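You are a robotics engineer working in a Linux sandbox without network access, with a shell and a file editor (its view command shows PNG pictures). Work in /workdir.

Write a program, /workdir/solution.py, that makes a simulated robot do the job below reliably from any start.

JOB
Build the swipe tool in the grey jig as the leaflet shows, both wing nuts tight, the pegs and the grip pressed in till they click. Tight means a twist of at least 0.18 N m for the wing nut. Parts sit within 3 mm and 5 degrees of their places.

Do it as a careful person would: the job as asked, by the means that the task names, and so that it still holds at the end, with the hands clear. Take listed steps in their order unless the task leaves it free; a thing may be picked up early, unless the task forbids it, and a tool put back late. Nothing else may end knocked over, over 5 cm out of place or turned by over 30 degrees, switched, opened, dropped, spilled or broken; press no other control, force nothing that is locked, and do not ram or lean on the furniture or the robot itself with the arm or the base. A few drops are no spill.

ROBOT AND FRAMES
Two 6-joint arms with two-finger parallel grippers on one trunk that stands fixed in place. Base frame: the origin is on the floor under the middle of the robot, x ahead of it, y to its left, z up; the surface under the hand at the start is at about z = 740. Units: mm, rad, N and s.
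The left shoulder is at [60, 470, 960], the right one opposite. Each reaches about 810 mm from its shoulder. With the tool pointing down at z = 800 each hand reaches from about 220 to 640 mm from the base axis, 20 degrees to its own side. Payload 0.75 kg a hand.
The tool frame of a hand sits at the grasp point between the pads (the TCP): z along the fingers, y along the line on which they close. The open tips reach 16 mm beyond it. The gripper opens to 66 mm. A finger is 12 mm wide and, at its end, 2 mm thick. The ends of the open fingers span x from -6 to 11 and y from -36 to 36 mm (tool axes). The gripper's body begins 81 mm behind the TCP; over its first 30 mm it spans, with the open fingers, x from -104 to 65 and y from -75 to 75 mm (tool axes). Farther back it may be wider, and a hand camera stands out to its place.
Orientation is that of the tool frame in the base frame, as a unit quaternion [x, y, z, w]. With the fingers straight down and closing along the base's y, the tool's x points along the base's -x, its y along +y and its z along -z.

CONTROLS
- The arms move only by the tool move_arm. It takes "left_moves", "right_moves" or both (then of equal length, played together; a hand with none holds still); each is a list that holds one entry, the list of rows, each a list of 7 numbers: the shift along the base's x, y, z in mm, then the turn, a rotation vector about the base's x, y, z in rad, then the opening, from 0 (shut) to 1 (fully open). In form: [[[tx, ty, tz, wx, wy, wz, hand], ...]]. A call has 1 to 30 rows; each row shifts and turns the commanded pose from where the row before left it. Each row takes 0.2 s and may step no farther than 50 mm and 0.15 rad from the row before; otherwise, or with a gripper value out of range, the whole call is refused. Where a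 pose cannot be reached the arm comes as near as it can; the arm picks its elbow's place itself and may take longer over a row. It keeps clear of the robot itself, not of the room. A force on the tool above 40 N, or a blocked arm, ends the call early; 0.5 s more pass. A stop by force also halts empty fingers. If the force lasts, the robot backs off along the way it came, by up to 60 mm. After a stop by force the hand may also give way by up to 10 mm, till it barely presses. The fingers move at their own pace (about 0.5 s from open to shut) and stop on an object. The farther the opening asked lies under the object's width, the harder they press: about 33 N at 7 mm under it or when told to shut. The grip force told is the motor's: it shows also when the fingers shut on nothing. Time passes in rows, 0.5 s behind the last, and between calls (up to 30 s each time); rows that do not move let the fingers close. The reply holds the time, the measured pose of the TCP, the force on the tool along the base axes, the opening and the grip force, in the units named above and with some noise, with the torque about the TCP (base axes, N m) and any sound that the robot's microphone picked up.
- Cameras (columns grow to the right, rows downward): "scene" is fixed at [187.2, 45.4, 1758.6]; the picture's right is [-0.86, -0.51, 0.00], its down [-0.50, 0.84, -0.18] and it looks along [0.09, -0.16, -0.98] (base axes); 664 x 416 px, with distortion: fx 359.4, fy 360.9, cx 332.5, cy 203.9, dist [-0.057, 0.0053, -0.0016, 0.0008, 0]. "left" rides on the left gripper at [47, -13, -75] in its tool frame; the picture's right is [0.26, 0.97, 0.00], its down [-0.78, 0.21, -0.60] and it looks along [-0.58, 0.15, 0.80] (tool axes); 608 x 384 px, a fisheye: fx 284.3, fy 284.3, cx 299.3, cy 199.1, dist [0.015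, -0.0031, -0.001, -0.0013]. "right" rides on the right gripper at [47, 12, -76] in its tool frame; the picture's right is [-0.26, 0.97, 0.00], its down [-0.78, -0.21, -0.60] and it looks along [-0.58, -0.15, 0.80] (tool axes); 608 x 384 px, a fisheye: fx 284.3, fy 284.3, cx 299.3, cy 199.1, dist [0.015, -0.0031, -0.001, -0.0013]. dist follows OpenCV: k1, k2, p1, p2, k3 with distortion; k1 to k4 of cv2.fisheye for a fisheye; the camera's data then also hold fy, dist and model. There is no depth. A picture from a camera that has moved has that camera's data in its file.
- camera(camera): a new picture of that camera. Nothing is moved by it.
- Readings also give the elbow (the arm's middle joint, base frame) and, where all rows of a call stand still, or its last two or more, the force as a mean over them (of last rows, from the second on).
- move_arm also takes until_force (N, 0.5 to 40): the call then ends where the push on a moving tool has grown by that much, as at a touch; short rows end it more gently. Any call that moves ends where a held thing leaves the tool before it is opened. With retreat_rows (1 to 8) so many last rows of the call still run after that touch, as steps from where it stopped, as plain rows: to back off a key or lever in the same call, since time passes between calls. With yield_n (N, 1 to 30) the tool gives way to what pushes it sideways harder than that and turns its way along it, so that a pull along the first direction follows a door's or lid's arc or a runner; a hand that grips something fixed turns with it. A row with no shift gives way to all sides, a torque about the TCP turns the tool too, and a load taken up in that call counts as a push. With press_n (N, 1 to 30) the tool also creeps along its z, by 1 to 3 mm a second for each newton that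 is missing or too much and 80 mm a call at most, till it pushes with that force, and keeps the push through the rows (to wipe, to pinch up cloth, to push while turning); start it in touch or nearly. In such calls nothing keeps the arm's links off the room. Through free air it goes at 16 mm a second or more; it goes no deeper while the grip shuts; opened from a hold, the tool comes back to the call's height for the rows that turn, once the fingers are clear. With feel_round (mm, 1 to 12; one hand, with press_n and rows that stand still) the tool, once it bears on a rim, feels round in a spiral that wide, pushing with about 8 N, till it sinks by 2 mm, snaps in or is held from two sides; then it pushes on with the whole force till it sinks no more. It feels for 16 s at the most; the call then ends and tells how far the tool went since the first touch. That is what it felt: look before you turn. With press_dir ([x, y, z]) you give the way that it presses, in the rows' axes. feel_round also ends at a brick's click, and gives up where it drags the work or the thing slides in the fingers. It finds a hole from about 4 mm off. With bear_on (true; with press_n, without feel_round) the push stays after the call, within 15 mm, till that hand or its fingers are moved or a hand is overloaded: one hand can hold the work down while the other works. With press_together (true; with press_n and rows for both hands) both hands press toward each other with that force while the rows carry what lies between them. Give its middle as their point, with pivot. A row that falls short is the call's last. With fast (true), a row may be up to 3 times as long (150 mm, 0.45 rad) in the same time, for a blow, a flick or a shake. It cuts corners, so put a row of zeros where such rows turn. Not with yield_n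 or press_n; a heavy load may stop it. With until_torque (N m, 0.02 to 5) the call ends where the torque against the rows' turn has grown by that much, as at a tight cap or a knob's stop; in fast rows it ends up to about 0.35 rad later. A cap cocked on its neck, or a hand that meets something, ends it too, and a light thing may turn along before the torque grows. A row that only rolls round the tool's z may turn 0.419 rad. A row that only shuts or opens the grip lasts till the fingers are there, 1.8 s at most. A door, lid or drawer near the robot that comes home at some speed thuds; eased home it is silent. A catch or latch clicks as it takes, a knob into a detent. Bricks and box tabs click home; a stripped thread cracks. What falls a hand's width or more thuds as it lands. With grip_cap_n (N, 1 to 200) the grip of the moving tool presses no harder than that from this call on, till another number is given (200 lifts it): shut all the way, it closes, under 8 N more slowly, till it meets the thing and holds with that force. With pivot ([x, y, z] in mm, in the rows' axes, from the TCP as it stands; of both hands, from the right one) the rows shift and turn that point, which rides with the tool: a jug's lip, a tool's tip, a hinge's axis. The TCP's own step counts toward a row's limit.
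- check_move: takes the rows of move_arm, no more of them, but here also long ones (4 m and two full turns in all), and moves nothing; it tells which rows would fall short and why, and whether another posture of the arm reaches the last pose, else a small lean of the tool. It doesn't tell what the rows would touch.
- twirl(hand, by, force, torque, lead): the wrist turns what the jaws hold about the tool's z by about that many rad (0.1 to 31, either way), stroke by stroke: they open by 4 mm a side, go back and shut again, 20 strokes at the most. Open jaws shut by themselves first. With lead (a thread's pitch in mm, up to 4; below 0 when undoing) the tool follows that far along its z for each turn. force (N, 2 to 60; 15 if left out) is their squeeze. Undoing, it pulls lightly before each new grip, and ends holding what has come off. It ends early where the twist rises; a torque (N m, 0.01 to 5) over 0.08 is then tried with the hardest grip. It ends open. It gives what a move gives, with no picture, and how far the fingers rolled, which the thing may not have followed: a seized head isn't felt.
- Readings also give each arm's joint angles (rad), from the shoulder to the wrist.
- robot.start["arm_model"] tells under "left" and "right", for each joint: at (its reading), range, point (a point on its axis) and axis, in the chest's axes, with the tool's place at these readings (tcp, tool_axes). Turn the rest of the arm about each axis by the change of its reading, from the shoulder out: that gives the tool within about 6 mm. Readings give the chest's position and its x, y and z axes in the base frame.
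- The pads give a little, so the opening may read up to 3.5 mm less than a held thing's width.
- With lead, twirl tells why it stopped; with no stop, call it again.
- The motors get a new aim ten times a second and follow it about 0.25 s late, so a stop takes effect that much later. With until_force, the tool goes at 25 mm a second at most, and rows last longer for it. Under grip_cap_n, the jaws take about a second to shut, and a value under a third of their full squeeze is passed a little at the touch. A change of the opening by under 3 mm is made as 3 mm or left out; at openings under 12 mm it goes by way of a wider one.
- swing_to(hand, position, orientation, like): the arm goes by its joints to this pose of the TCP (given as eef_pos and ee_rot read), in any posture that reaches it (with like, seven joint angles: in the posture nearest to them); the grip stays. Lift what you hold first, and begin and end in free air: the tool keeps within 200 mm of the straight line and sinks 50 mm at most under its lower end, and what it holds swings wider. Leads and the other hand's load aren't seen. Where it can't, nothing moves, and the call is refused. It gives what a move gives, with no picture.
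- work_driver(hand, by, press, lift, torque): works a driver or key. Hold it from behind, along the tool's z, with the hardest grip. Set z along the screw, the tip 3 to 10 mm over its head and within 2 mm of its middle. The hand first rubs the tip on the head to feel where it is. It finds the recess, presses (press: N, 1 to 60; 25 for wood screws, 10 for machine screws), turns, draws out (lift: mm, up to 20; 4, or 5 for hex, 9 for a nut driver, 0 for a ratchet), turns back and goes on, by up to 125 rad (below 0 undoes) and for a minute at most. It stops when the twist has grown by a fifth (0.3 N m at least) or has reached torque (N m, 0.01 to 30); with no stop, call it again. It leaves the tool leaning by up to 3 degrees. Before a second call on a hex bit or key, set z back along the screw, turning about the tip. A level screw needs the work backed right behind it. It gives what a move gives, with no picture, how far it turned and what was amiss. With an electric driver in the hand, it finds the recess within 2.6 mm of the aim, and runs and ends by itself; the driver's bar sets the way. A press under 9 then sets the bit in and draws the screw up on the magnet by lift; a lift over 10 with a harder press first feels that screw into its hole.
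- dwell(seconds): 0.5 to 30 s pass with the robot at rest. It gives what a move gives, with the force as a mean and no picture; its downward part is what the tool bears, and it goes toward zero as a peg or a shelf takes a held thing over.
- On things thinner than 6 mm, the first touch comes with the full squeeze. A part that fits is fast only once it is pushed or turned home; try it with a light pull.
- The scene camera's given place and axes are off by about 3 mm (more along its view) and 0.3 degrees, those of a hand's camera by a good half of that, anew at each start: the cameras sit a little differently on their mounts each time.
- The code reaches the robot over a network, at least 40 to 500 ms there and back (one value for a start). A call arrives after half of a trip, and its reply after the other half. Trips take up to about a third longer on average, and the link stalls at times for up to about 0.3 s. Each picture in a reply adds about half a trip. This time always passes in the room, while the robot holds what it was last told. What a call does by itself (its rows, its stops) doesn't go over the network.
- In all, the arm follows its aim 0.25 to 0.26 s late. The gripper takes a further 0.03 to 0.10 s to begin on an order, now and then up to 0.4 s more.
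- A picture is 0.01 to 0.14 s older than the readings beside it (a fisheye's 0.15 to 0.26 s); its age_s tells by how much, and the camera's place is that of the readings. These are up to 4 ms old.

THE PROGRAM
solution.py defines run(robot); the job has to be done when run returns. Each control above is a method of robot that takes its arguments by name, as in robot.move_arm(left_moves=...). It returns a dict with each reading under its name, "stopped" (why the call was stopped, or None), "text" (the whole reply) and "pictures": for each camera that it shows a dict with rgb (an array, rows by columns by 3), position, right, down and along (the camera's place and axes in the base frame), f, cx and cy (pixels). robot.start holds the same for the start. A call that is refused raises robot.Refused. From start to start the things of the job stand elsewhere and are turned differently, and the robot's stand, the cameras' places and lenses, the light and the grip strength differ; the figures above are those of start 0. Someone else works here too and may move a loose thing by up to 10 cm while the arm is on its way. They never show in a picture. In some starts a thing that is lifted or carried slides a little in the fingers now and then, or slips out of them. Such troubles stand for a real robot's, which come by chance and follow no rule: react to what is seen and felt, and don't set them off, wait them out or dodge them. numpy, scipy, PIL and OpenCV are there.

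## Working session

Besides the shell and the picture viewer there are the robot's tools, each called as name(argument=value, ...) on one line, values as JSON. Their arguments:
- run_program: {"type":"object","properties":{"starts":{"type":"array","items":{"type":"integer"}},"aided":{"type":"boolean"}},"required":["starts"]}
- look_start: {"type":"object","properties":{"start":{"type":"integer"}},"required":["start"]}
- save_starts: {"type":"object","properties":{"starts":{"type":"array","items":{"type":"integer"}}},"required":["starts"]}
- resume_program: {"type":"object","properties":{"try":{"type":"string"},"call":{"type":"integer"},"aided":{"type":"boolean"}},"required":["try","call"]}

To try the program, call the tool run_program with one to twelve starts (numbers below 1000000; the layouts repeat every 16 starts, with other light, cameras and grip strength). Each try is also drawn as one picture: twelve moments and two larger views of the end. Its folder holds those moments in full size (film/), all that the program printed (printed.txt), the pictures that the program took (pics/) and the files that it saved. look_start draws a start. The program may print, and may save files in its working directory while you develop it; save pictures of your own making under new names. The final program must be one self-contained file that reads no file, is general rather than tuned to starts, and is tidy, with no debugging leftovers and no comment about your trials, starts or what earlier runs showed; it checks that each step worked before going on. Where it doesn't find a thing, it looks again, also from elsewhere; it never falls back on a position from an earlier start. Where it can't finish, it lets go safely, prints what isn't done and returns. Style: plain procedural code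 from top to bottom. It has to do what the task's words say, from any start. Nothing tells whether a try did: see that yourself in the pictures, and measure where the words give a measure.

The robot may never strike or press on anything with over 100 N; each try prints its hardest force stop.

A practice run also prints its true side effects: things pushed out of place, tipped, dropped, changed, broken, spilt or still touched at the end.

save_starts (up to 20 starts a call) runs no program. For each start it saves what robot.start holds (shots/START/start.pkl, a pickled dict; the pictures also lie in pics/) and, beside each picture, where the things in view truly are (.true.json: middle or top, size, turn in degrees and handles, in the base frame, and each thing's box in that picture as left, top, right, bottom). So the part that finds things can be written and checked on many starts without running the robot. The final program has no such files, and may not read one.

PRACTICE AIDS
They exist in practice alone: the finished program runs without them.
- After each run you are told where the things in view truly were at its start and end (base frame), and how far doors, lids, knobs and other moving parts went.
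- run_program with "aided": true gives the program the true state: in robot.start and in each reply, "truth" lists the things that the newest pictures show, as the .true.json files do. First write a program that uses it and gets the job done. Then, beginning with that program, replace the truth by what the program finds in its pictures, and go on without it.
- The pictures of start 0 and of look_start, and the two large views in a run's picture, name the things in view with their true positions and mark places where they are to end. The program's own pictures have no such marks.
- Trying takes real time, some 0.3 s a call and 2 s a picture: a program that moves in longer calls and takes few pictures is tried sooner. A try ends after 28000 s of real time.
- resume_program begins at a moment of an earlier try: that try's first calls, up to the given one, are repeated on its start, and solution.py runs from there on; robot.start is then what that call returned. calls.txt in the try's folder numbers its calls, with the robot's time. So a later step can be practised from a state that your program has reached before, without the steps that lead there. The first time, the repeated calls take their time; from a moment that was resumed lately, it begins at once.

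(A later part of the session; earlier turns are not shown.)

View /tmp/m.png

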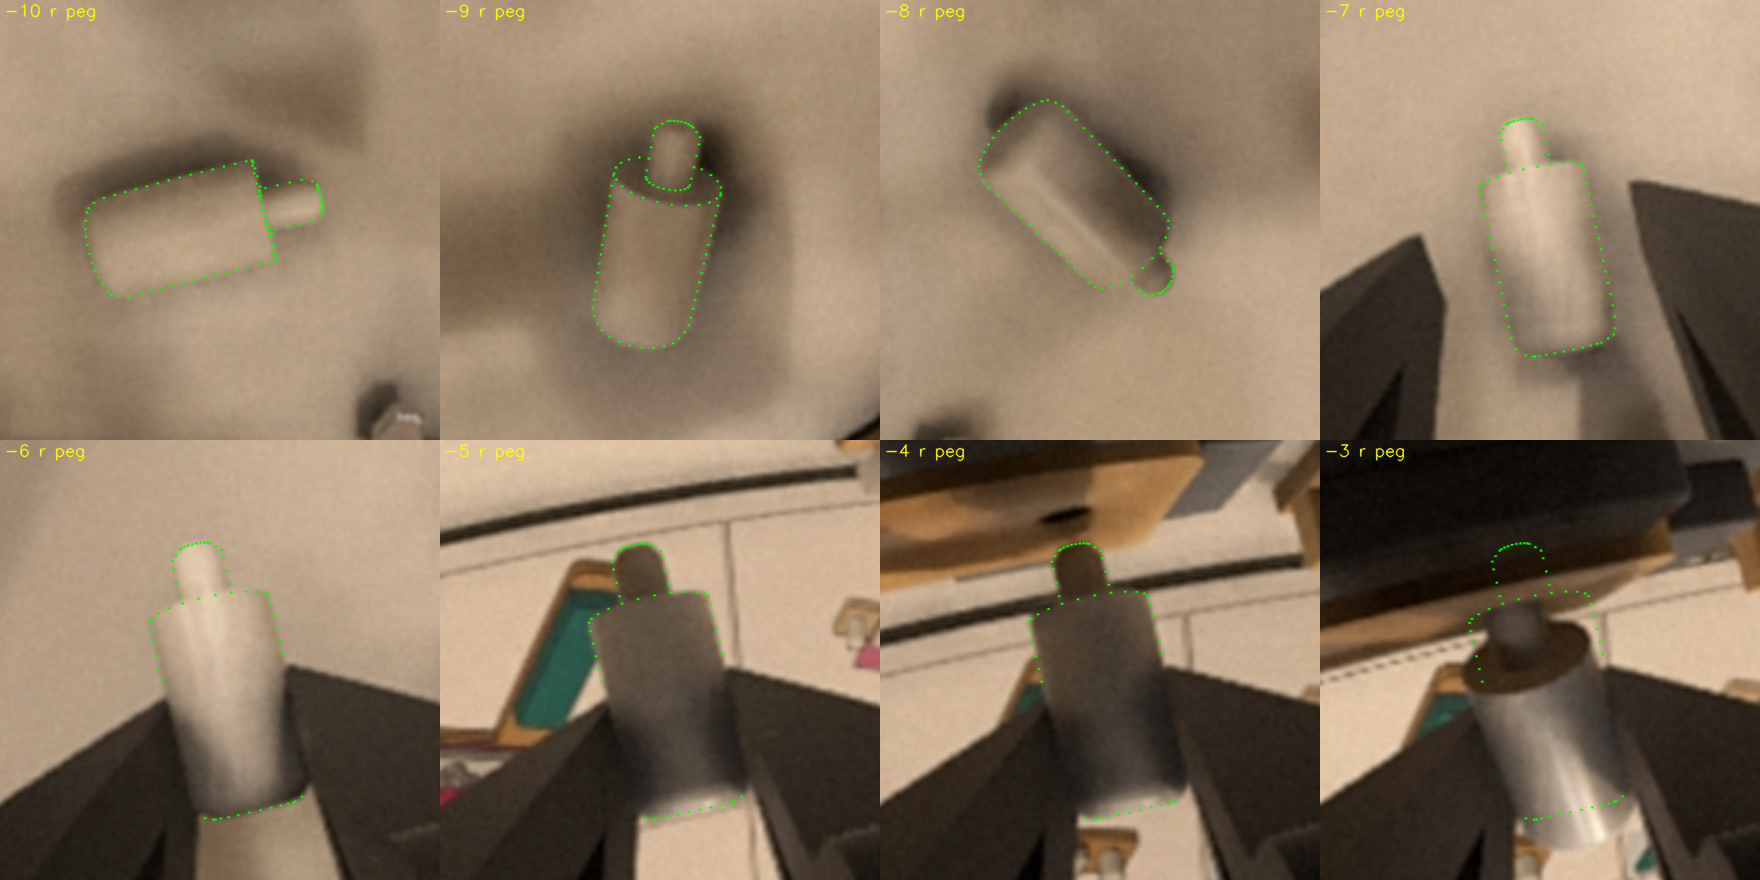

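```bash
cd /workdir/dev; ls -la src exp; wc -l src/*.py; cat src/00_head.py src/10_math.py src/20_arm.py
```

```text
exp:
total 84
drwxr-xr-x 2 agent agent 4096 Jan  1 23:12 .
drwxr-xr-x 4 agent agent 4096 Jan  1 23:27 ..
-rw-r--r-- 1 agent agent 5537 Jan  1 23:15 common.py
-rw-r--r-- 1 agent agent 2348 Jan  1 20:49 e10.py
-rw-r--r-- 1 agent agent 1286 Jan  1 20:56 e11.py
-rw-r--r-- 1 agent agent 1762 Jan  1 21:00 e12.py
-rw-r--r-- 1 agent agent 1531 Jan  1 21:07 e13.py
-rw-r--r-- 1 agent agent 1511 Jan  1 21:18 e14.py
-rw-r--r-- 1 agent agent 1495 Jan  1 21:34 e15.py
-rw-r--r-- 1 agent agent 3282 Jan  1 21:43 e16.py
-rw-r--r-- 1 agent agent 2440 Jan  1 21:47 e17.py
-rw-r--r-- 1 agent agent 2324 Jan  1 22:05 e18.py
-rw-r--r-- 1 agent agent 3225 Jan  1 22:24 e19.py
-rw-r--r-- 1 agent agent 3675 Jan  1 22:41 e20.py
-rw-r--r-- 1 agent agent 3121 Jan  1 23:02 e21.py
-rw-r--r-- 1 agent agent 2839 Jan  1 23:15 e22.py
-rw-r--r-- 1 agent agent 3195 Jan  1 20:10 e5.py
-rw-r--r-- 1 agent agent 1059 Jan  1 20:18 e7.py
-rw-r--r-- 1 agent agent 1439 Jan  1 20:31 e8.py
-rw-r--r-- 1 agent agent 2016 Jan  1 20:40 e9.py

src:
total 88
drwxr-xr-x 2 agent agent 4096 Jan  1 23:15 .
drwxr-xr-x 4 agent agent 4096 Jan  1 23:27 ..
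-rw-r--r-- 1 agent agent  669 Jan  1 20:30 00_head.py
-rw-r--r-- 1 agent agent 1778 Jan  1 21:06 10_math.py
-rw-r--r-- 1 agent agent 9456 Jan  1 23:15 20_arm.py
-rw-r--r-- 1 agent agent 7782 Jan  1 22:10 30_cam.py
-rw-r--r-- 1 agent agent 1226 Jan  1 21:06 35_shapes.py
-rw-r--r-- 1 agent agent 2016 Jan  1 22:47 36_parts.py
-rw-r--r-- 1 agent agent 1493 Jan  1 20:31 37_hand.py
-rw-r--r-- 1 agent agent 4191 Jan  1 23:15 40_calib.py
-rw-r--r-- 1 agent agent 3292 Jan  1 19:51 45_find.py
-rw-r--r-- 1 agent agent 4425 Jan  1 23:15 50_move.py
-rw-r--r-- 1 agent agent 3073 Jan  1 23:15 55_survey.py
-rw-r--r-- 1 agent agent 3246 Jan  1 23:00 60_grasp.py
-rw-r--r-- 1 agent agent 4767 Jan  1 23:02 65_plan.py
-rw-r--r-- 1 agent agent 2800 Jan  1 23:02 70_carry.py
   26 src/00_head.py
   75 src/10_math.py
  216 src/20_arm.py
  163 src/30_cam.py
   27 src/35_shapes.py
   40 src/36_parts.py
   29 src/37_hand.py
  104 src/40_calib.py
   66 src/45_find.py
   95 src/50_move.py
   64 src/55_survey.py
   63 src/60_grasp.py
   87 src/65_plan.py
   68 src/70_carry.py
 1123 total
"""Builds the swipe tool in its jig: sheet, rubber strip, clamp bar, wing nuts, pegs, grip.

The jig serves as a calibration target: every hand-camera picture of it refines the arms' joint
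offsets, so that all poses here are true poses in the base frame (mm, rad). Parts are located by
fitting their edges to the pictures.
"""
import cv2
import numpy as np
from scipy.spatial import ConvexHull
from scipy.spatial.transform import Rotation

X, Y, Z = np.eye(3)
DOWN = np.diag([-1.0, 1.0, -1.0])
TABLE = 740.0


class Record:
    def __init__(self, **fields):
        vars(self).update(fields)


class Failed(Exception):
    """A step did not work."""


world = Record()
# ---------------------------------------------------------------- poses

def rot(vector):
    return cv2.Rodrigues(np.asarray(vector, float))[0]


def turn(axis, degrees):
    return rot(np.asarray(axis, float) * np.radians(degrees))


def pose(rotation=np.eye(3), position=(0, 0, 0)):
    T = np.eye(4)
    T[:3, :3], T[:3, 3] = rotation, position
    return T


def shift(x, y, z):
    return pose(position=(x, y, z))


def raised(T, height):
    return shift(0, 0, height) @ T


def spin(axis, degrees):
    return pose(turn(axis, degrees))


def inv(T):
    return pose(T[:3, :3].T, -T[:3, :3].T @ T[:3, 3])


def apply(T, points):
    return np.asarray(points, float) @ T[:3, :3].T + T[:3, 3]


def unit(v):
    return v / (np.linalg.norm(v, axis=-1, keepdims=True) + 1e-12)


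def gap(A, B):
    """Shift and rotation vector that lead from pose B to pose A."""
    return np.r_[A[:3, 3] - B[:3, 3], Rotation.from_matrix(A[:3, :3] @ B[:3, :3].T).as_rotvec()]


def small(twist):
    return pose(rot(twist[3:]), twist[:3])


def blend(A, B, share):
    d = gap(B, A) * share
    return pose(rot(d[3:]) @ A[:3, :3], A[:3, 3] + d[:3])


def adjoint(T):
    """Carries a twist from the frame T to the frame that T is given in."""
    R = T[:3, :3]
    return np.block([[R, np.cross(T[:3, 3], R.T).T], [np.zeros((3, 3)), R]])


def facing(heading, lean=0.0, roll=0.0):
    """Tool pointing down, its tip leaning towards the heading (camera side low), all in degrees."""
    return turn(Z, heading) @ turn(Y, -lean) @ turn(X, roll) @ DOWN


def bearing(v):
    return np.degrees(np.arctan2(v[1], v[0]))


def angle(a, b):
    return np.degrees(np.arccos(np.clip(unit(a) @ unit(b), -1, 1)))


def wrap(degrees, period=360):
    return (degrees + period / 2) % period - period / 2
# ---------------------------------------------------------------- arms

JOINT_AXES = (2, 1, 1, 2, 1, 2)
JOINT_LOW = np.array([-2.8, -1.3, 0.34, -2.85, 0.22, -2.9])
JOINT_HIGH = np.array([2.8, 1.4, 2.6, 2.85, 2.1, 2.9])
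JOINT_NOISE = np.array([1.8, 1.8, 3, 6, 4, 7]) * 1e-3
BACK_OFF = np.array([8, 26, 20, 22, 18, 22]) * 1e-3
BIAS_LIMIT = np.array([8, 8, 10, 0.04, 0.04, 0.04])
JOINT_STIFFNESS = np.array([200, 280, 260, 90, 90, 10]) * 1e3
FULL_OPEN = 66.0
FINGERTIP, PAD = np.array([3.5, 0, 14.5]), np.array([3.5, 0, 11.5])


def chain(arm, angles):
    """Nominal tool pose, and the twist of each joint, for the given joint angles."""
    R, point, twists = np.eye(3), arm.shoulder, np.zeros((6, 6))
    for i, length in enumerate((0, arm.upper, arm.fore, 0, 0, arm.hand)):
        a = R[:, JOINT_AXES[i]]
        twists[:, i] = (point[1] * a[2] - point[2] * a[1], point[2] * a[0] - point[0] * a[2],
                        point[0] * a[1] - point[1] * a[0], *a)
        R = rot(a * angles[i]) @ R
        point = point + length * R[:, 2]
    return pose(R, point), twists


def nominal_pose(arm, angles):
    return chain(arm, angles)[0]


def nominal_angles(arm, T):
    """Elbow-up joint angles for one nominal tool pose or a stack of them."""
    d = T[..., :3, 3] - arm.hand * T[..., :3, 2] - arm.shoulder
    a0, out = np.arctan2(d[..., 1], d[..., 0]), np.hypot(d[..., 0], d[..., 1])
    cosine = (out ** 2 + d[..., 2] ** 2 - arm.upper ** 2 - arm.fore ** 2) / (2 * arm.upper * arm.fore)
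    a2 = np.arccos(np.clip(cosine, -1, 1))
    a1 = np.arctan2(out, d[..., 2]) - np.arctan2(arm.fore * np.sin(a2), arm.upper + arm.fore * np.cos(a2))
    c0, s0, c, s = np.cos(a0), np.sin(a0), np.cos(a1 + a2), np.sin(a1 + a2)
    back = np.stack([c0 * c, s0 * c, -s, -s0, c0, 0 * c, c0 * s, s0 * s, c], -1)
    M = back.reshape(a0.shape + (3, 3)) @ T[..., :3, :3]
    return np.stack([a0, a1, a2, np.arctan2(M[..., 1, 2], M[..., 0, 2]),
                     np.arccos(np.clip(M[..., 2, 2], -1, 1)), np.arctan2(M[..., 2, 1], -M[..., 2, 0])], -1)


def footing(arm):
    """How the whole arm truly stands, against its nominal place."""
    return shift(*arm.shoulder) @ small(world.state[arm.states[18:]]) @ shift(*-arm.shoulder)


def tool_at(arm, angles):
    return footing(arm) @ nominal_pose(arm, angles)


def angles_for(arm, T):
    return nominal_angles(arm, inv(footing(arm)) @ T)


def slack(arm, angles):
    """Distance of true joint angles from the nearest limit; negative where a pose is out of reach."""
    angles = angles - world.state[arm.states[:6]]
    return (np.minimum(angles - JOINT_LOW, JOINT_HIGH - angles) * (1, 2, 1, 1, 1, 1)).min(-1)


def reach(arm, tools):
    return slack(arm, angles_for(arm, tools))


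def read_pose(name, reply):
    return pose(Rotation.from_quat(reply[name + "_ee_rot"]).as_matrix(), reply[name + "_eef_pos"])


def make_arm(name, index, start):
    model = start["arm_model"][name]
    chest = pose(np.array(start["chest axes"]).T, start["chest position"])
    shoulder, elbow, wrist, tcp = apply(chest, model["point"] + [model["tcp"]])[[1, 3, 5, 7]]
    arm = Record(name=name, shoulder=shoulder, upper=np.linalg.norm(elbow - shoulder),
                 fore=np.linalg.norm(wrist - elbow), hand=np.linalg.norm(tcp - wrist),
                 side=np.sign(shoulder[1]), states=24 * index + np.arange(24), held=None, parked=False,
                 oriented=False)
    reading = pose(Rotation.from_matrix(chest[:3, :3] @ np.transpose(model["tool_axes"])).as_matrix(), tcp)
    arm.mount = inv(reading) @ camera_pose(start["pictures"][name])
    arm.reading = arm.aim = arm.last_look = nominal_angles(arm, reading)
    arm.width = arm.opening = FULL_OPEN
    arm.way, arm.bias, arm.landings = np.zeros(6), np.zeros(6), 0
    arm.droop = np.array([0, -0.018, 0, 0, 0, 0])
    arm.play = np.array([2.7, 11, 8.3, 2.5, 4.5, 2]) * 1e-3
    arm.doubt = np.tile(np.diag([0.005, 0.0012]) ** 2, (6, 1, 1))
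    arm.command = nominal_pose(arm, arm.reading + arm.droop)
    return arm


def offsets(arm, reading):
    """True minus read joint angles; the local part fades away from where it was last seen."""
    state = world.state[arm.states]
    return state[:6] + state[12:18] * np.exp(-np.linalg.norm(reading - arm.last_look) / LOCAL_RANGE)


def true_angles(arm):
    return arm.reading + offsets(arm, arm.reading)


def tool(arm):
    return tool_at(arm, true_angles(arm))


def note(reply):
    for arm in world.arms:
        arm.reading = nominal_angles(arm, read_pose(arm.name, reply))
        arm.width = reply[arm.name + "_width"]
    world.reply = reply


def send(arm, commands, **options):
    """Plays commanded poses, one to a row, at the arm's present opening."""
    rows = []
    for T in commands:
        step = gap(T, arm.command)
        parts = int(np.ceil(max(np.linalg.norm(step[:3]) / 48, np.linalg.norm(step[3:]) / 0.14, 1)))
        step = np.r_[(step[:3] / parts).round(1), (step[3:] / parts).round(4)]
        rows += [[*map(float, step), float(np.clip(arm.opening / FULL_OPEN, 0, 1))]] * parts
        arm.command = pose(rot(parts * step[3:]) @ arm.command[:3, :3], arm.command[:3, 3] + parts * step[:3])
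    heard = ""
    for first in range(0, len(rows), 30):
        reply = world.robot.move_arm(**{arm.name + "_moves": [rows[first:first + 30]]}, **options)
        note(reply)
        heard += reply["text"]
        trace(arm, rows[first:first + 30], reply)  # DBG
        if reply["stopped"]:
            arm.aim, arm.way = arm.reading, np.zeros(6)
            arm.command = nominal_pose(arm, arm.reading + arm.droop)
            arm.doubt[:, 0, 0] += 0.01 ** 2
            break
    return Record(stopped=reply["stopped"], text=heard)


def learn_play(arm, before):
    """Each joint trails its command by droop + way * play; both are tracked from the readings."""
    lag, travel = arm.aim + arm.droop + arm.way * arm.play - arm.reading, arm.reading - before
    arm.doubt += np.linalg.norm(travel) * np.diag([0.003, 0.0003]) ** 2
    for j in np.flatnonzero((travel * arm.way > 0.015) & (abs(arm.aim - arm.reading) < 0.04)):
        h = np.array([1, arm.way[j]])
        miss = lag[j] - h @ (arm.droop[j], arm.play[j])
        gain = arm.doubt[j] @ h / (h @ arm.doubt[j] @ h + JOINT_NOISE[j] ** 2)
        arm.droop[j] += gain[0] * miss
        arm.play[j] = np.clip(arm.play[j] + gain[1] * miss, 0.001, 0.03)
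        arm.doubt[j] -= np.outer(gain, h @ arm.doubt[j])


def drive(arm, path, learn=True, **options):
    """Follows true joint angles, leading each joint by its play in the way that it turns."""
    before, commands = arm.reading, []
    arm.aim, arm.way = arm.reading, np.zeros(6)
    for angles in path:
        step = angles - offsets(arm, angles - world.state[arm.states[:6]]) - arm.aim
        step[abs(step) < 3e-4] = 0
        arm.aim, arm.way = arm.aim + step, np.where(step == 0, arm.way, np.sign(step))
        commands.append(nominal_pose(arm, arm.aim + arm.droop + arm.way * arm.play))
    result = send(arm, commands + commands[-1:], **options)
    if learn and not result.stopped:
        learn_play(arm, before)
    return result


def line(arm, A, B, step=25.0):
    """Joint angles along the straight way between two tool poses."""
    d = gap(B, A)
    rows = int(np.ceil(max(np.linalg.norm(d[:3]), 250 * np.linalg.norm(d[3:]), 1e-3) / step))
    return angles_for(arm, np.array([blend(A, B, (k + 1) / rows) for k in range(rows)]))


def sweep(a, b):
    """Joint angles along the straight way between two postures."""
    rows = int(np.ceil(max((abs(b - a) * [600, 600, 500, 250, 300, 250]).max(), 1) / 28))
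    return a + np.outer(np.arange(1, rows + 1) / rows, b - a)


def jacobian(arm, point):
    """Shift of a point and turn of the tool per joint angle."""
    twists = adjoint(footing(arm)) @ chain(arm, true_angles(arm))[1]
    return np.vstack([twists[:3] + np.cross(twists[3:].T, point).T, twists[3:]])


def land(arm, T, point=PAD, tolerance=0.5, tries=8):
    """Comes down to T along one short way, so that the joints' play repeats and can be aimed off."""
    back = angles_for(arm, raised(T, 14)) - angles_for(arm, T)
    back = np.where(back < 0, -1, 1) * np.maximum(abs(back), BACK_OFF)
    target = T @ shift(*point)
    for attempt in range(tries):
        aim = pose(rot(arm.bias[3:]) @ T[:3, :3], target[:3, 3] + arm.bias[:3]) @ shift(*-point)
        drive(arm, angles_for(arm, aim) + np.outer((1, 1, 0.45, 0), back), learn=False)
        miss = gap(target, tool(arm) @ shift(*point))
        arm.bias = np.clip(arm.bias + miss / (1.15 + 0.6 * min(arm.landings, 3)), -BIAS_LIMIT, BIAS_LIMIT)
        arm.landings += 1
        error = np.linalg.norm(miss * (1, 1, 0.3, 15, 15, 25))
        if error < tolerance * (1 + 0.08 * attempt):
            break
    return error


def sink(arm, depth, step=6.0, up=Z):
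    """Lowers the command straight down from a landing."""
    rows = int(abs(depth) / step) + 1
    return send(arm, [shift(*-up * depth * min(k / rows, 1)) @ arm.command for k in range(1, rows + 2)])


def move(arm, T, step=25.0, **options):
    """Moves the tool straight to T."""
    path = line(arm, tool(arm), T, step)
    if slack(arm, path).min() < -0.1:
        raise Failed(f"the {arm.name} arm cannot reach that far")
    return drive(arm, path, **options)


def set_fingers(arm, opening, force=200, rows=3):
    arm.opening = opening
    send(arm, [arm.command] * rows, grip_cap_n=force)
    return arm.width
```

```bash
cd /workdir/dev; cat src/30_cam.py src/35_shapes.py src/36_parts.py src/37_hand.py
```

```text
# ---------------------------------------------------------------- cameras and edge fitting

def camera_pose(picture):
    U, _, V = np.linalg.svd(np.c_[picture["right"], picture["down"], picture["along"]])
    return pose(U @ V, picture["position"])


def project(view, points):
    """Pixels of points given in the frame of a fisheye camera."""
    r = np.hypot(points[..., 0], points[..., 1]) + 1e-9
    t = np.arctan2(r, points[..., 2])
    scale = t * np.polyval(view.lens, np.minimum(t, 1.5) ** 2) / r
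    return view.centre + view.focal * scale[..., None] * points[..., :2]


def pixels(view, points):
    return project(view, apply(inv(view.pose), points))


def in_frame(view, uv, border=4):
    size = np.array(view.rgb.shape[1::-1])
    inside = ((uv > border) & (uv < size - 1 - border)).all(-1)
    return inside & (np.linalg.norm(uv - view.centre, axis=-1) < 1.02 * view.focal[0])


def sample(image, uv):
    uv = uv.astype(np.float32)
    return cv2.remap(image, uv[..., 0], uv[..., 1], cv2.INTER_CUBIC, borderMode=cv2.BORDER_REPLICATE)


def edge(a, b, out, faces=(Z, Z), sharp=True, step=3.0, radius=0.0, key=(0, 0, 0)):
    """Samples of a straight edge: place, tangent, outward side, both face normals, sharpness, rounding,
    and the colour in which the inner side outshines the outer (zero if unknown)."""
    a, b = np.array(a, float), np.array(b, float)
    count = max(1, round(np.linalg.norm(b - a) / step))
    points = a + np.outer((np.arange(count) + 0.5) / count, b - a)
    return np.c_[points, np.tile(np.r_[unit(b - a), out, faces[0], faces[1], sharp, radius, key], (count, 1))]


def circle(centre, radius, count=24):
    a = (np.arange(count) + 0.5) * 2 * np.pi / count
    return np.add(centre, radius * np.c_[np.cos(a), np.sin(a), 0 * a])


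def hole(centre, radius, key=(0, 0, 0), face=Z):
    rim = circle(centre, radius * 1.02, 16)
    return np.vstack([edge(a, b, unit(centre - (a + b) / 2), (face, face), key=key)
                      for a, b in zip(rim, np.roll(rim, 1, 0))])


def box(x, y, z):
    return np.array([(a, b, c) for a in x for b in y for c in z], float)


def post(x, y, radius, low, high):
    return np.vstack([circle((x, y, low), radius), circle((x, y, high), radius)])


def hull_edges(points, step=1.5, crease=180, radius=0.0, key=(0, 0, 0)):
    """Edge samples of a convex solid; those bent by more than crease degrees show from the front too."""
    hull, found = ConvexHull(points), []
    for i, corners in enumerate(hull.simplices):
        for k, j in enumerate(hull.neighbors[i]):
            faces = hull.equations[i, :3], hull.equations[j, :3]
            bend = angle(*faces)
            if i < j and bend > 1:
                a, b = points[np.delete(corners, k)]
                found.append(edge(a, b, unit(faces[0] + faces[1]), faces, bend > crease, step, radius, key))
    return np.vstack(found)


def make_shape(solids, edges=None):
    """A rigid shape made of convex solids."""
    planes = [np.unique(ConvexHull(points).equations.round(5), axis=0) for points in solids]
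    boxes = [((points.max(0) + points.min(0)) / 2, np.ptp(points, axis=0) / 2) for points in solids]
    return Record(solids=solids, planes=planes, boxes=boxes, edges=edges)


def hidden(points, eye, shape, T, margin):
    """Which points the shape at pose T, grown by the margin, hides from the eye."""
    back = inv(T)
    points, eye = apply(back, points), apply(back, eye)
    result = np.zeros(len(points), bool)
    for planes in shape.planes:
        height = points @ planes[:, :3].T + planes[:, 3] - margin
        rate = (eye - points) @ planes[:, :3].T
        crossing = -height / np.where(rate == 0, 1e-9, rate)
        enter = np.where(rate < 0, crossing, 0).max(1).clip(0)
        result |= enter < np.where(rate >= 0, crossing, 1).min(1).clip(None, 1)
    return result


def visible_edges(view, shape, T):
    eye, E = view.pose[:3, 3], shape.edges
    sight = apply(inv(T), eye) - E[:, :3]
    first, second = (sight * E[:, 9:12]).sum(1) > 0, (sight * E[:, 12:15]).sum(1) > 0
    E = E[(first != second) | (first & (E[:, 15] > 0))]
    points = apply(T, E[:, :3])
    shown = in_frame(view, pixels(view, points)) & ~hidden(points, eye, shape, T, -0.05)
    for other, place, margin in view.covers:
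        if other is not shape:
            shown[shown] = ~hidden(points[shown], eye, other, place, margin)
    return E[shown]


def edge_geometry(view, T, E):
    """Pixel, outward image normal and derivative by the shape's own twist for each edge sample."""
    relative = inv(view.pose) @ T
    points = apply(relative, E[:, :3])
    uv = project(view, points)
    D = np.stack([(project(view, points + 0.01 * axis) - uv) / 0.01 for axis in relative[:3, :3].T], -1)
    tangent = unit(np.einsum("nij,nj->ni", D, E[:, 3:6]))
    normal = np.c_[-tangent[:, 1], tangent[:, 0]]
    slope = np.einsum("ni,nij->nj", normal, D)
    side = np.where((slope * E[:, 6:9]).sum(1) < 0, -1, 1)[:, None]
    uv = uv + normal * side * E[:, 16:17] * np.linalg.norm(slope, axis=1, keepdims=True)
    return uv, normal * side, np.c_[slope, np.cross(E[:, :3], slope)] * side


def find_edges(view, key, uv, normal, spread):
    """Offset and strength of the likeliest image edge along each normal."""
    steps = np.arange(-np.ceil(3 * spread) - 2, np.ceil(3 * spread) + 2.1, 0.5)
    along = normal[:, None, ::-1] * (-0.8, 0.8)
    probe = uv[:, None] + steps[:, None] * normal[:, None]
    colours = sum(sample(view.rgb, probe + k * along) for k in (-1, 0, 1)) / 3
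    light = colours ** 2 / (2 * colours.mean((1, 2), keepdims=True) + 20)
    fall, steps = light[:, :-2] - light[:, 2:], steps[1:-1]
    fall = np.where(key.any(1)[:, None], np.einsum("nsc,nc->ns", fall, key), np.sqrt((fall ** 2).mean(2)))
    peaks = np.zeros_like(fall)
    peaks[:, 1:-1] = fall[:, 1:-1] * ((fall[:, 1:-1] >= fall[:, :-2]) & (fall[:, 1:-1] > fall[:, 2:]))
    merit = np.sqrt(peaks.clip(0)) * np.exp(-0.5 * (steps / (1.7 * spread)) ** 2)
    best, each = merit.argmax(1).clip(1, len(steps) - 2), np.arange(len(uv))
    a, b, c = fall[each, best - 1], fall[each, best], fall[each, best + 1]
    offset = steps[best] + 0.5 * np.clip(0.5 * (a - c) / np.minimum(a - 2 * b + c, -1e-6), -1, 1)
    return offset, np.where(merit.max(1) > 0, b, 0)


def fit(views, shape, guess, covariance, faint=10.0):
    """Fits the shape's edges to the views, held to the guess by its covariance (own-frame twist)."""
    T, stiffness, spread = guess, np.linalg.inv(covariance), None
    result = Record(pose=guess, information=np.zeros((6, 6)), count=0, share=0.0)
    for _ in range(10):
        seen = [(view, visible_edges(view, shape, T)) for view in views]
        seen = [(view, *edge_geometry(view, T, E), E[:, 17:]) for view, E in seen if len(E) > 3]
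        if not seen:
            break
        J = np.vstack([item[3] for item in seen])
        if spread is None:
            spread = np.clip(np.sqrt(((J @ covariance) * J).sum(1).mean()), 1.0, 9.0)
        offset, strength = np.hstack([find_edges(view, key, uv, n, spread) for view, uv, n, _, key in seen])
        drift, step = gap(inv(guess) @ T, np.eye(4)), np.zeros(6)
        for _ in range(5):
            miss = offset - J @ step
            weight = np.clip(strength / faint, 0, 1) ** 2 / (1 + (miss / (0.8 * spread)) ** 2) ** 2
            weighted = J.T * weight / (1.2 * spread) ** 2
            step = np.linalg.solve(weighted @ J + stiffness, weighted @ offset - stiffness @ drift)
        T = T @ small(step)
        good = (abs(offset - J @ step) < 0.9) & (strength > 0.4 * faint)
        result = Record(pose=T, information=weighted @ J, count=good.sum(), share=good.mean())
        if spread <= 0.6:
            break
        spread = max(0.6, 0.68 * spread)
    return result
# ---------------------------------------------------------------- shapes

STUD, PEG_HOLE, GRIP_HOLES = 36.0, 82.0, (-58.0, -122.0)


def paddle_shape():
    edges = [edge((15, -91, 0), (15, 91, 0), X), edge((-150, -8, 0), (-150, 8, 0), -X)]
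    for s in (-1, 1):
        edges += [edge((-15, 16 * s, 0), (-15, 91 * s, 0), -X), edge((-11, 95 * s, 0), (11, 95 * s, 0), s * Y),
                  edge((-143, 14 * s, 0), (-17, 14 * s, 0), s * Y), hole((0, PEG_HOLE * s, -0.85), 3.35)]
    edges += [hole((x, 0, -0.85), 3.35) for x in GRIP_HOLES]
    solids = [box((-15, 15), (-95, 95), (-8, -1)), box((-150, -15), (-14, 14), (-8, -1))]
    edges = np.vstack(edges)
    edges[:, 17] = 1
    return make_shape(solids + [post(0, STUD * s, 3.5, 0, 25) for s in (-1, 1)], edges)


def jig_shape():
    solids = [box((-168.25, 33.25), (-110.3, 110.3), (-20, -10.9))]
    edges = hull_edges(solids[0], 5, radius=1.75, key=(-0.4, -0.4, -0.2))
    for s in (-1, 1):
        solids += [box((-27, -15), (60 * s, 90 * s), (-8, 0)), box((-14, 14), (95 * s, 105 * s), (-8, 0)),
                   box((-145, -125), (14 * s, 24 * s), (-8, 0))]
    return make_shape(solids, edges[edges[:, 2] > -11])


PADDLE, JIG = paddle_shape(), jig_shape()
def rounded(x, y, z, corner):
    """Points of a slab with rounded upright corners."""
    centres = box((x[0] + corner, x[1] - corner), (y[0] + corner, y[1] - corner), z)
    return np.vstack([circle(centre, corner * 1.01, 16) for centre in centres])


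def strip_shape(x, thickness, key, crease=180):
    """Origin: on the underside, midway between the holes; the length runs along y."""
    edges = [hull_edges(rounded(x, (-65, 65), (0, thickness), 3), 2.5, crease, key=key)]
    edges += [hole((0, STUD * s, thickness), 3.45) for s in (-1, 1)]
    return make_shape([box((x[0] + 0.9, x[1] - 0.9), (-64.1, 64.1), (0, thickness))], np.vstack(edges))


def nut_shape():
    """Origin: middle of the underside; the wings stand along y."""
    profile = ((5.5, 1.4), (13.6, 5.5), (16, 12.3), (15.1, 18), (10.1, 18), (5.5, 8.1))
    solids = [np.array([(x, y * s, z) for y, z in profile for x in (-1.4, 1.4)]) for s in (-1, 1)]
    solids.append(post(0, 0, 6.85, 0, 8.1))
    edges = [hull_edges(points, crease=70) for points in solids]
    edges += [hole((0, 0, 8.1), 3.2, (1, 0, 0)), hole((0, 0, 0), 3.2, (1, 0, 0), -Z)]
    return make_shape(solids, np.vstack(edges))


def peg_shape():
    """Origin: where the pin leaves the body; the pin points down."""
    solids = [np.vstack([post(0, 0, 7, 0, 21.2), circle((0, 0, 22.7), 6.4), circle((0, 0, 23.4), 4.8)]),
              np.vstack([post(0, 0, 2.9, -6.6, 0), circle((0, 0, -7.6), 1.9)])]
    return make_shape(solids, np.vstack([hull_edges(points, crease=70) for points in solids]))


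def grip_shape():
    """Origin: middle of the underside; the length runs along x."""
    solids = [box((-45, 45), (-10, 10), (3, 12)), post(-32, 0, 3, -7, 0), post(32, 0, 3, -7, 0)]
    return make_shape(solids, hull_edges(solids[0], 2.5, radius=3, key=(-1.5, 0.75, 0.75)))


SHEET = strip_shape((-12, 44), 2, (1, -1.2, 0.2))
RUBBER = strip_shape((-10, 10), 3, (-1, 0, 0))
BAR = strip_shape((-11, 11), 6, (0, 0, 0), 70)
NUT, PEG, GRIP = nut_shape(), peg_shape(), grip_shape()
FINGER_SECTIONS = np.array([(-58, -28, 30, 6, 29), (-43, -28, 30, 5, 29), (-35, -22, 22, 4.5, 26),
                            (-20, -16, 18, 3.3, 20.5), (0, -7, 13, 1.8, 10), (14.6, -1.5, 8.5, 0.6, 2)])


def finger_section(z, across=2):
    """Points round one finger at the depth z; y counts outwards from the opening."""
    x0, x1, y0, y1 = [np.interp(z, FINGER_SECTIONS[:, 0], column) for column in FINGER_SECTIONS.T[1:]]
    return box(np.linspace(x0, x1, across), (y0, y1), (z,))


FINGER = make_shape([np.vstack([finger_section(z) for z in depths]) for depths in ((14.6, 0, -20, -35), (-35, -43, -58))])
FINGER_POINTS = np.vstack([finger_section(z, 3) for z in (14.6, 11, 7, 3, -2, -8, -14, -20, -28, -36, -45, -58)])
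BODY_POINTS = np.vstack([box((-22, 22), np.linspace(-75, 75, 7), (-75, -110)), box((40, 63), (-26, 0, 26), (-72, -105)),
                         box((-104, -80, -55), (-27, 27), (-100, -140)), circle((0, 0, -150), 45, 8),
                         circle((0, 0, -200), 50, 8), circle((0, 0, -245), 40, 8)])


def finger_poses(T, width):
    return [T @ np.diag([1.0, s, 1, 1]) @ shift(0, width / 2, 0) for s in (1, -1)]


def finger_covers(view):
    return [(FINGER, T, 1.2) for T in finger_poses(view.tool, view.width)]


def covers(view):
    """Everything known that can hide something in a view."""
    parts = [(part.shape, where(part), 1) for part in world.parts if part.pose is not None]
    return finger_covers(view) + [(PADDLE, paddle_pose(), 1)] + parts
```

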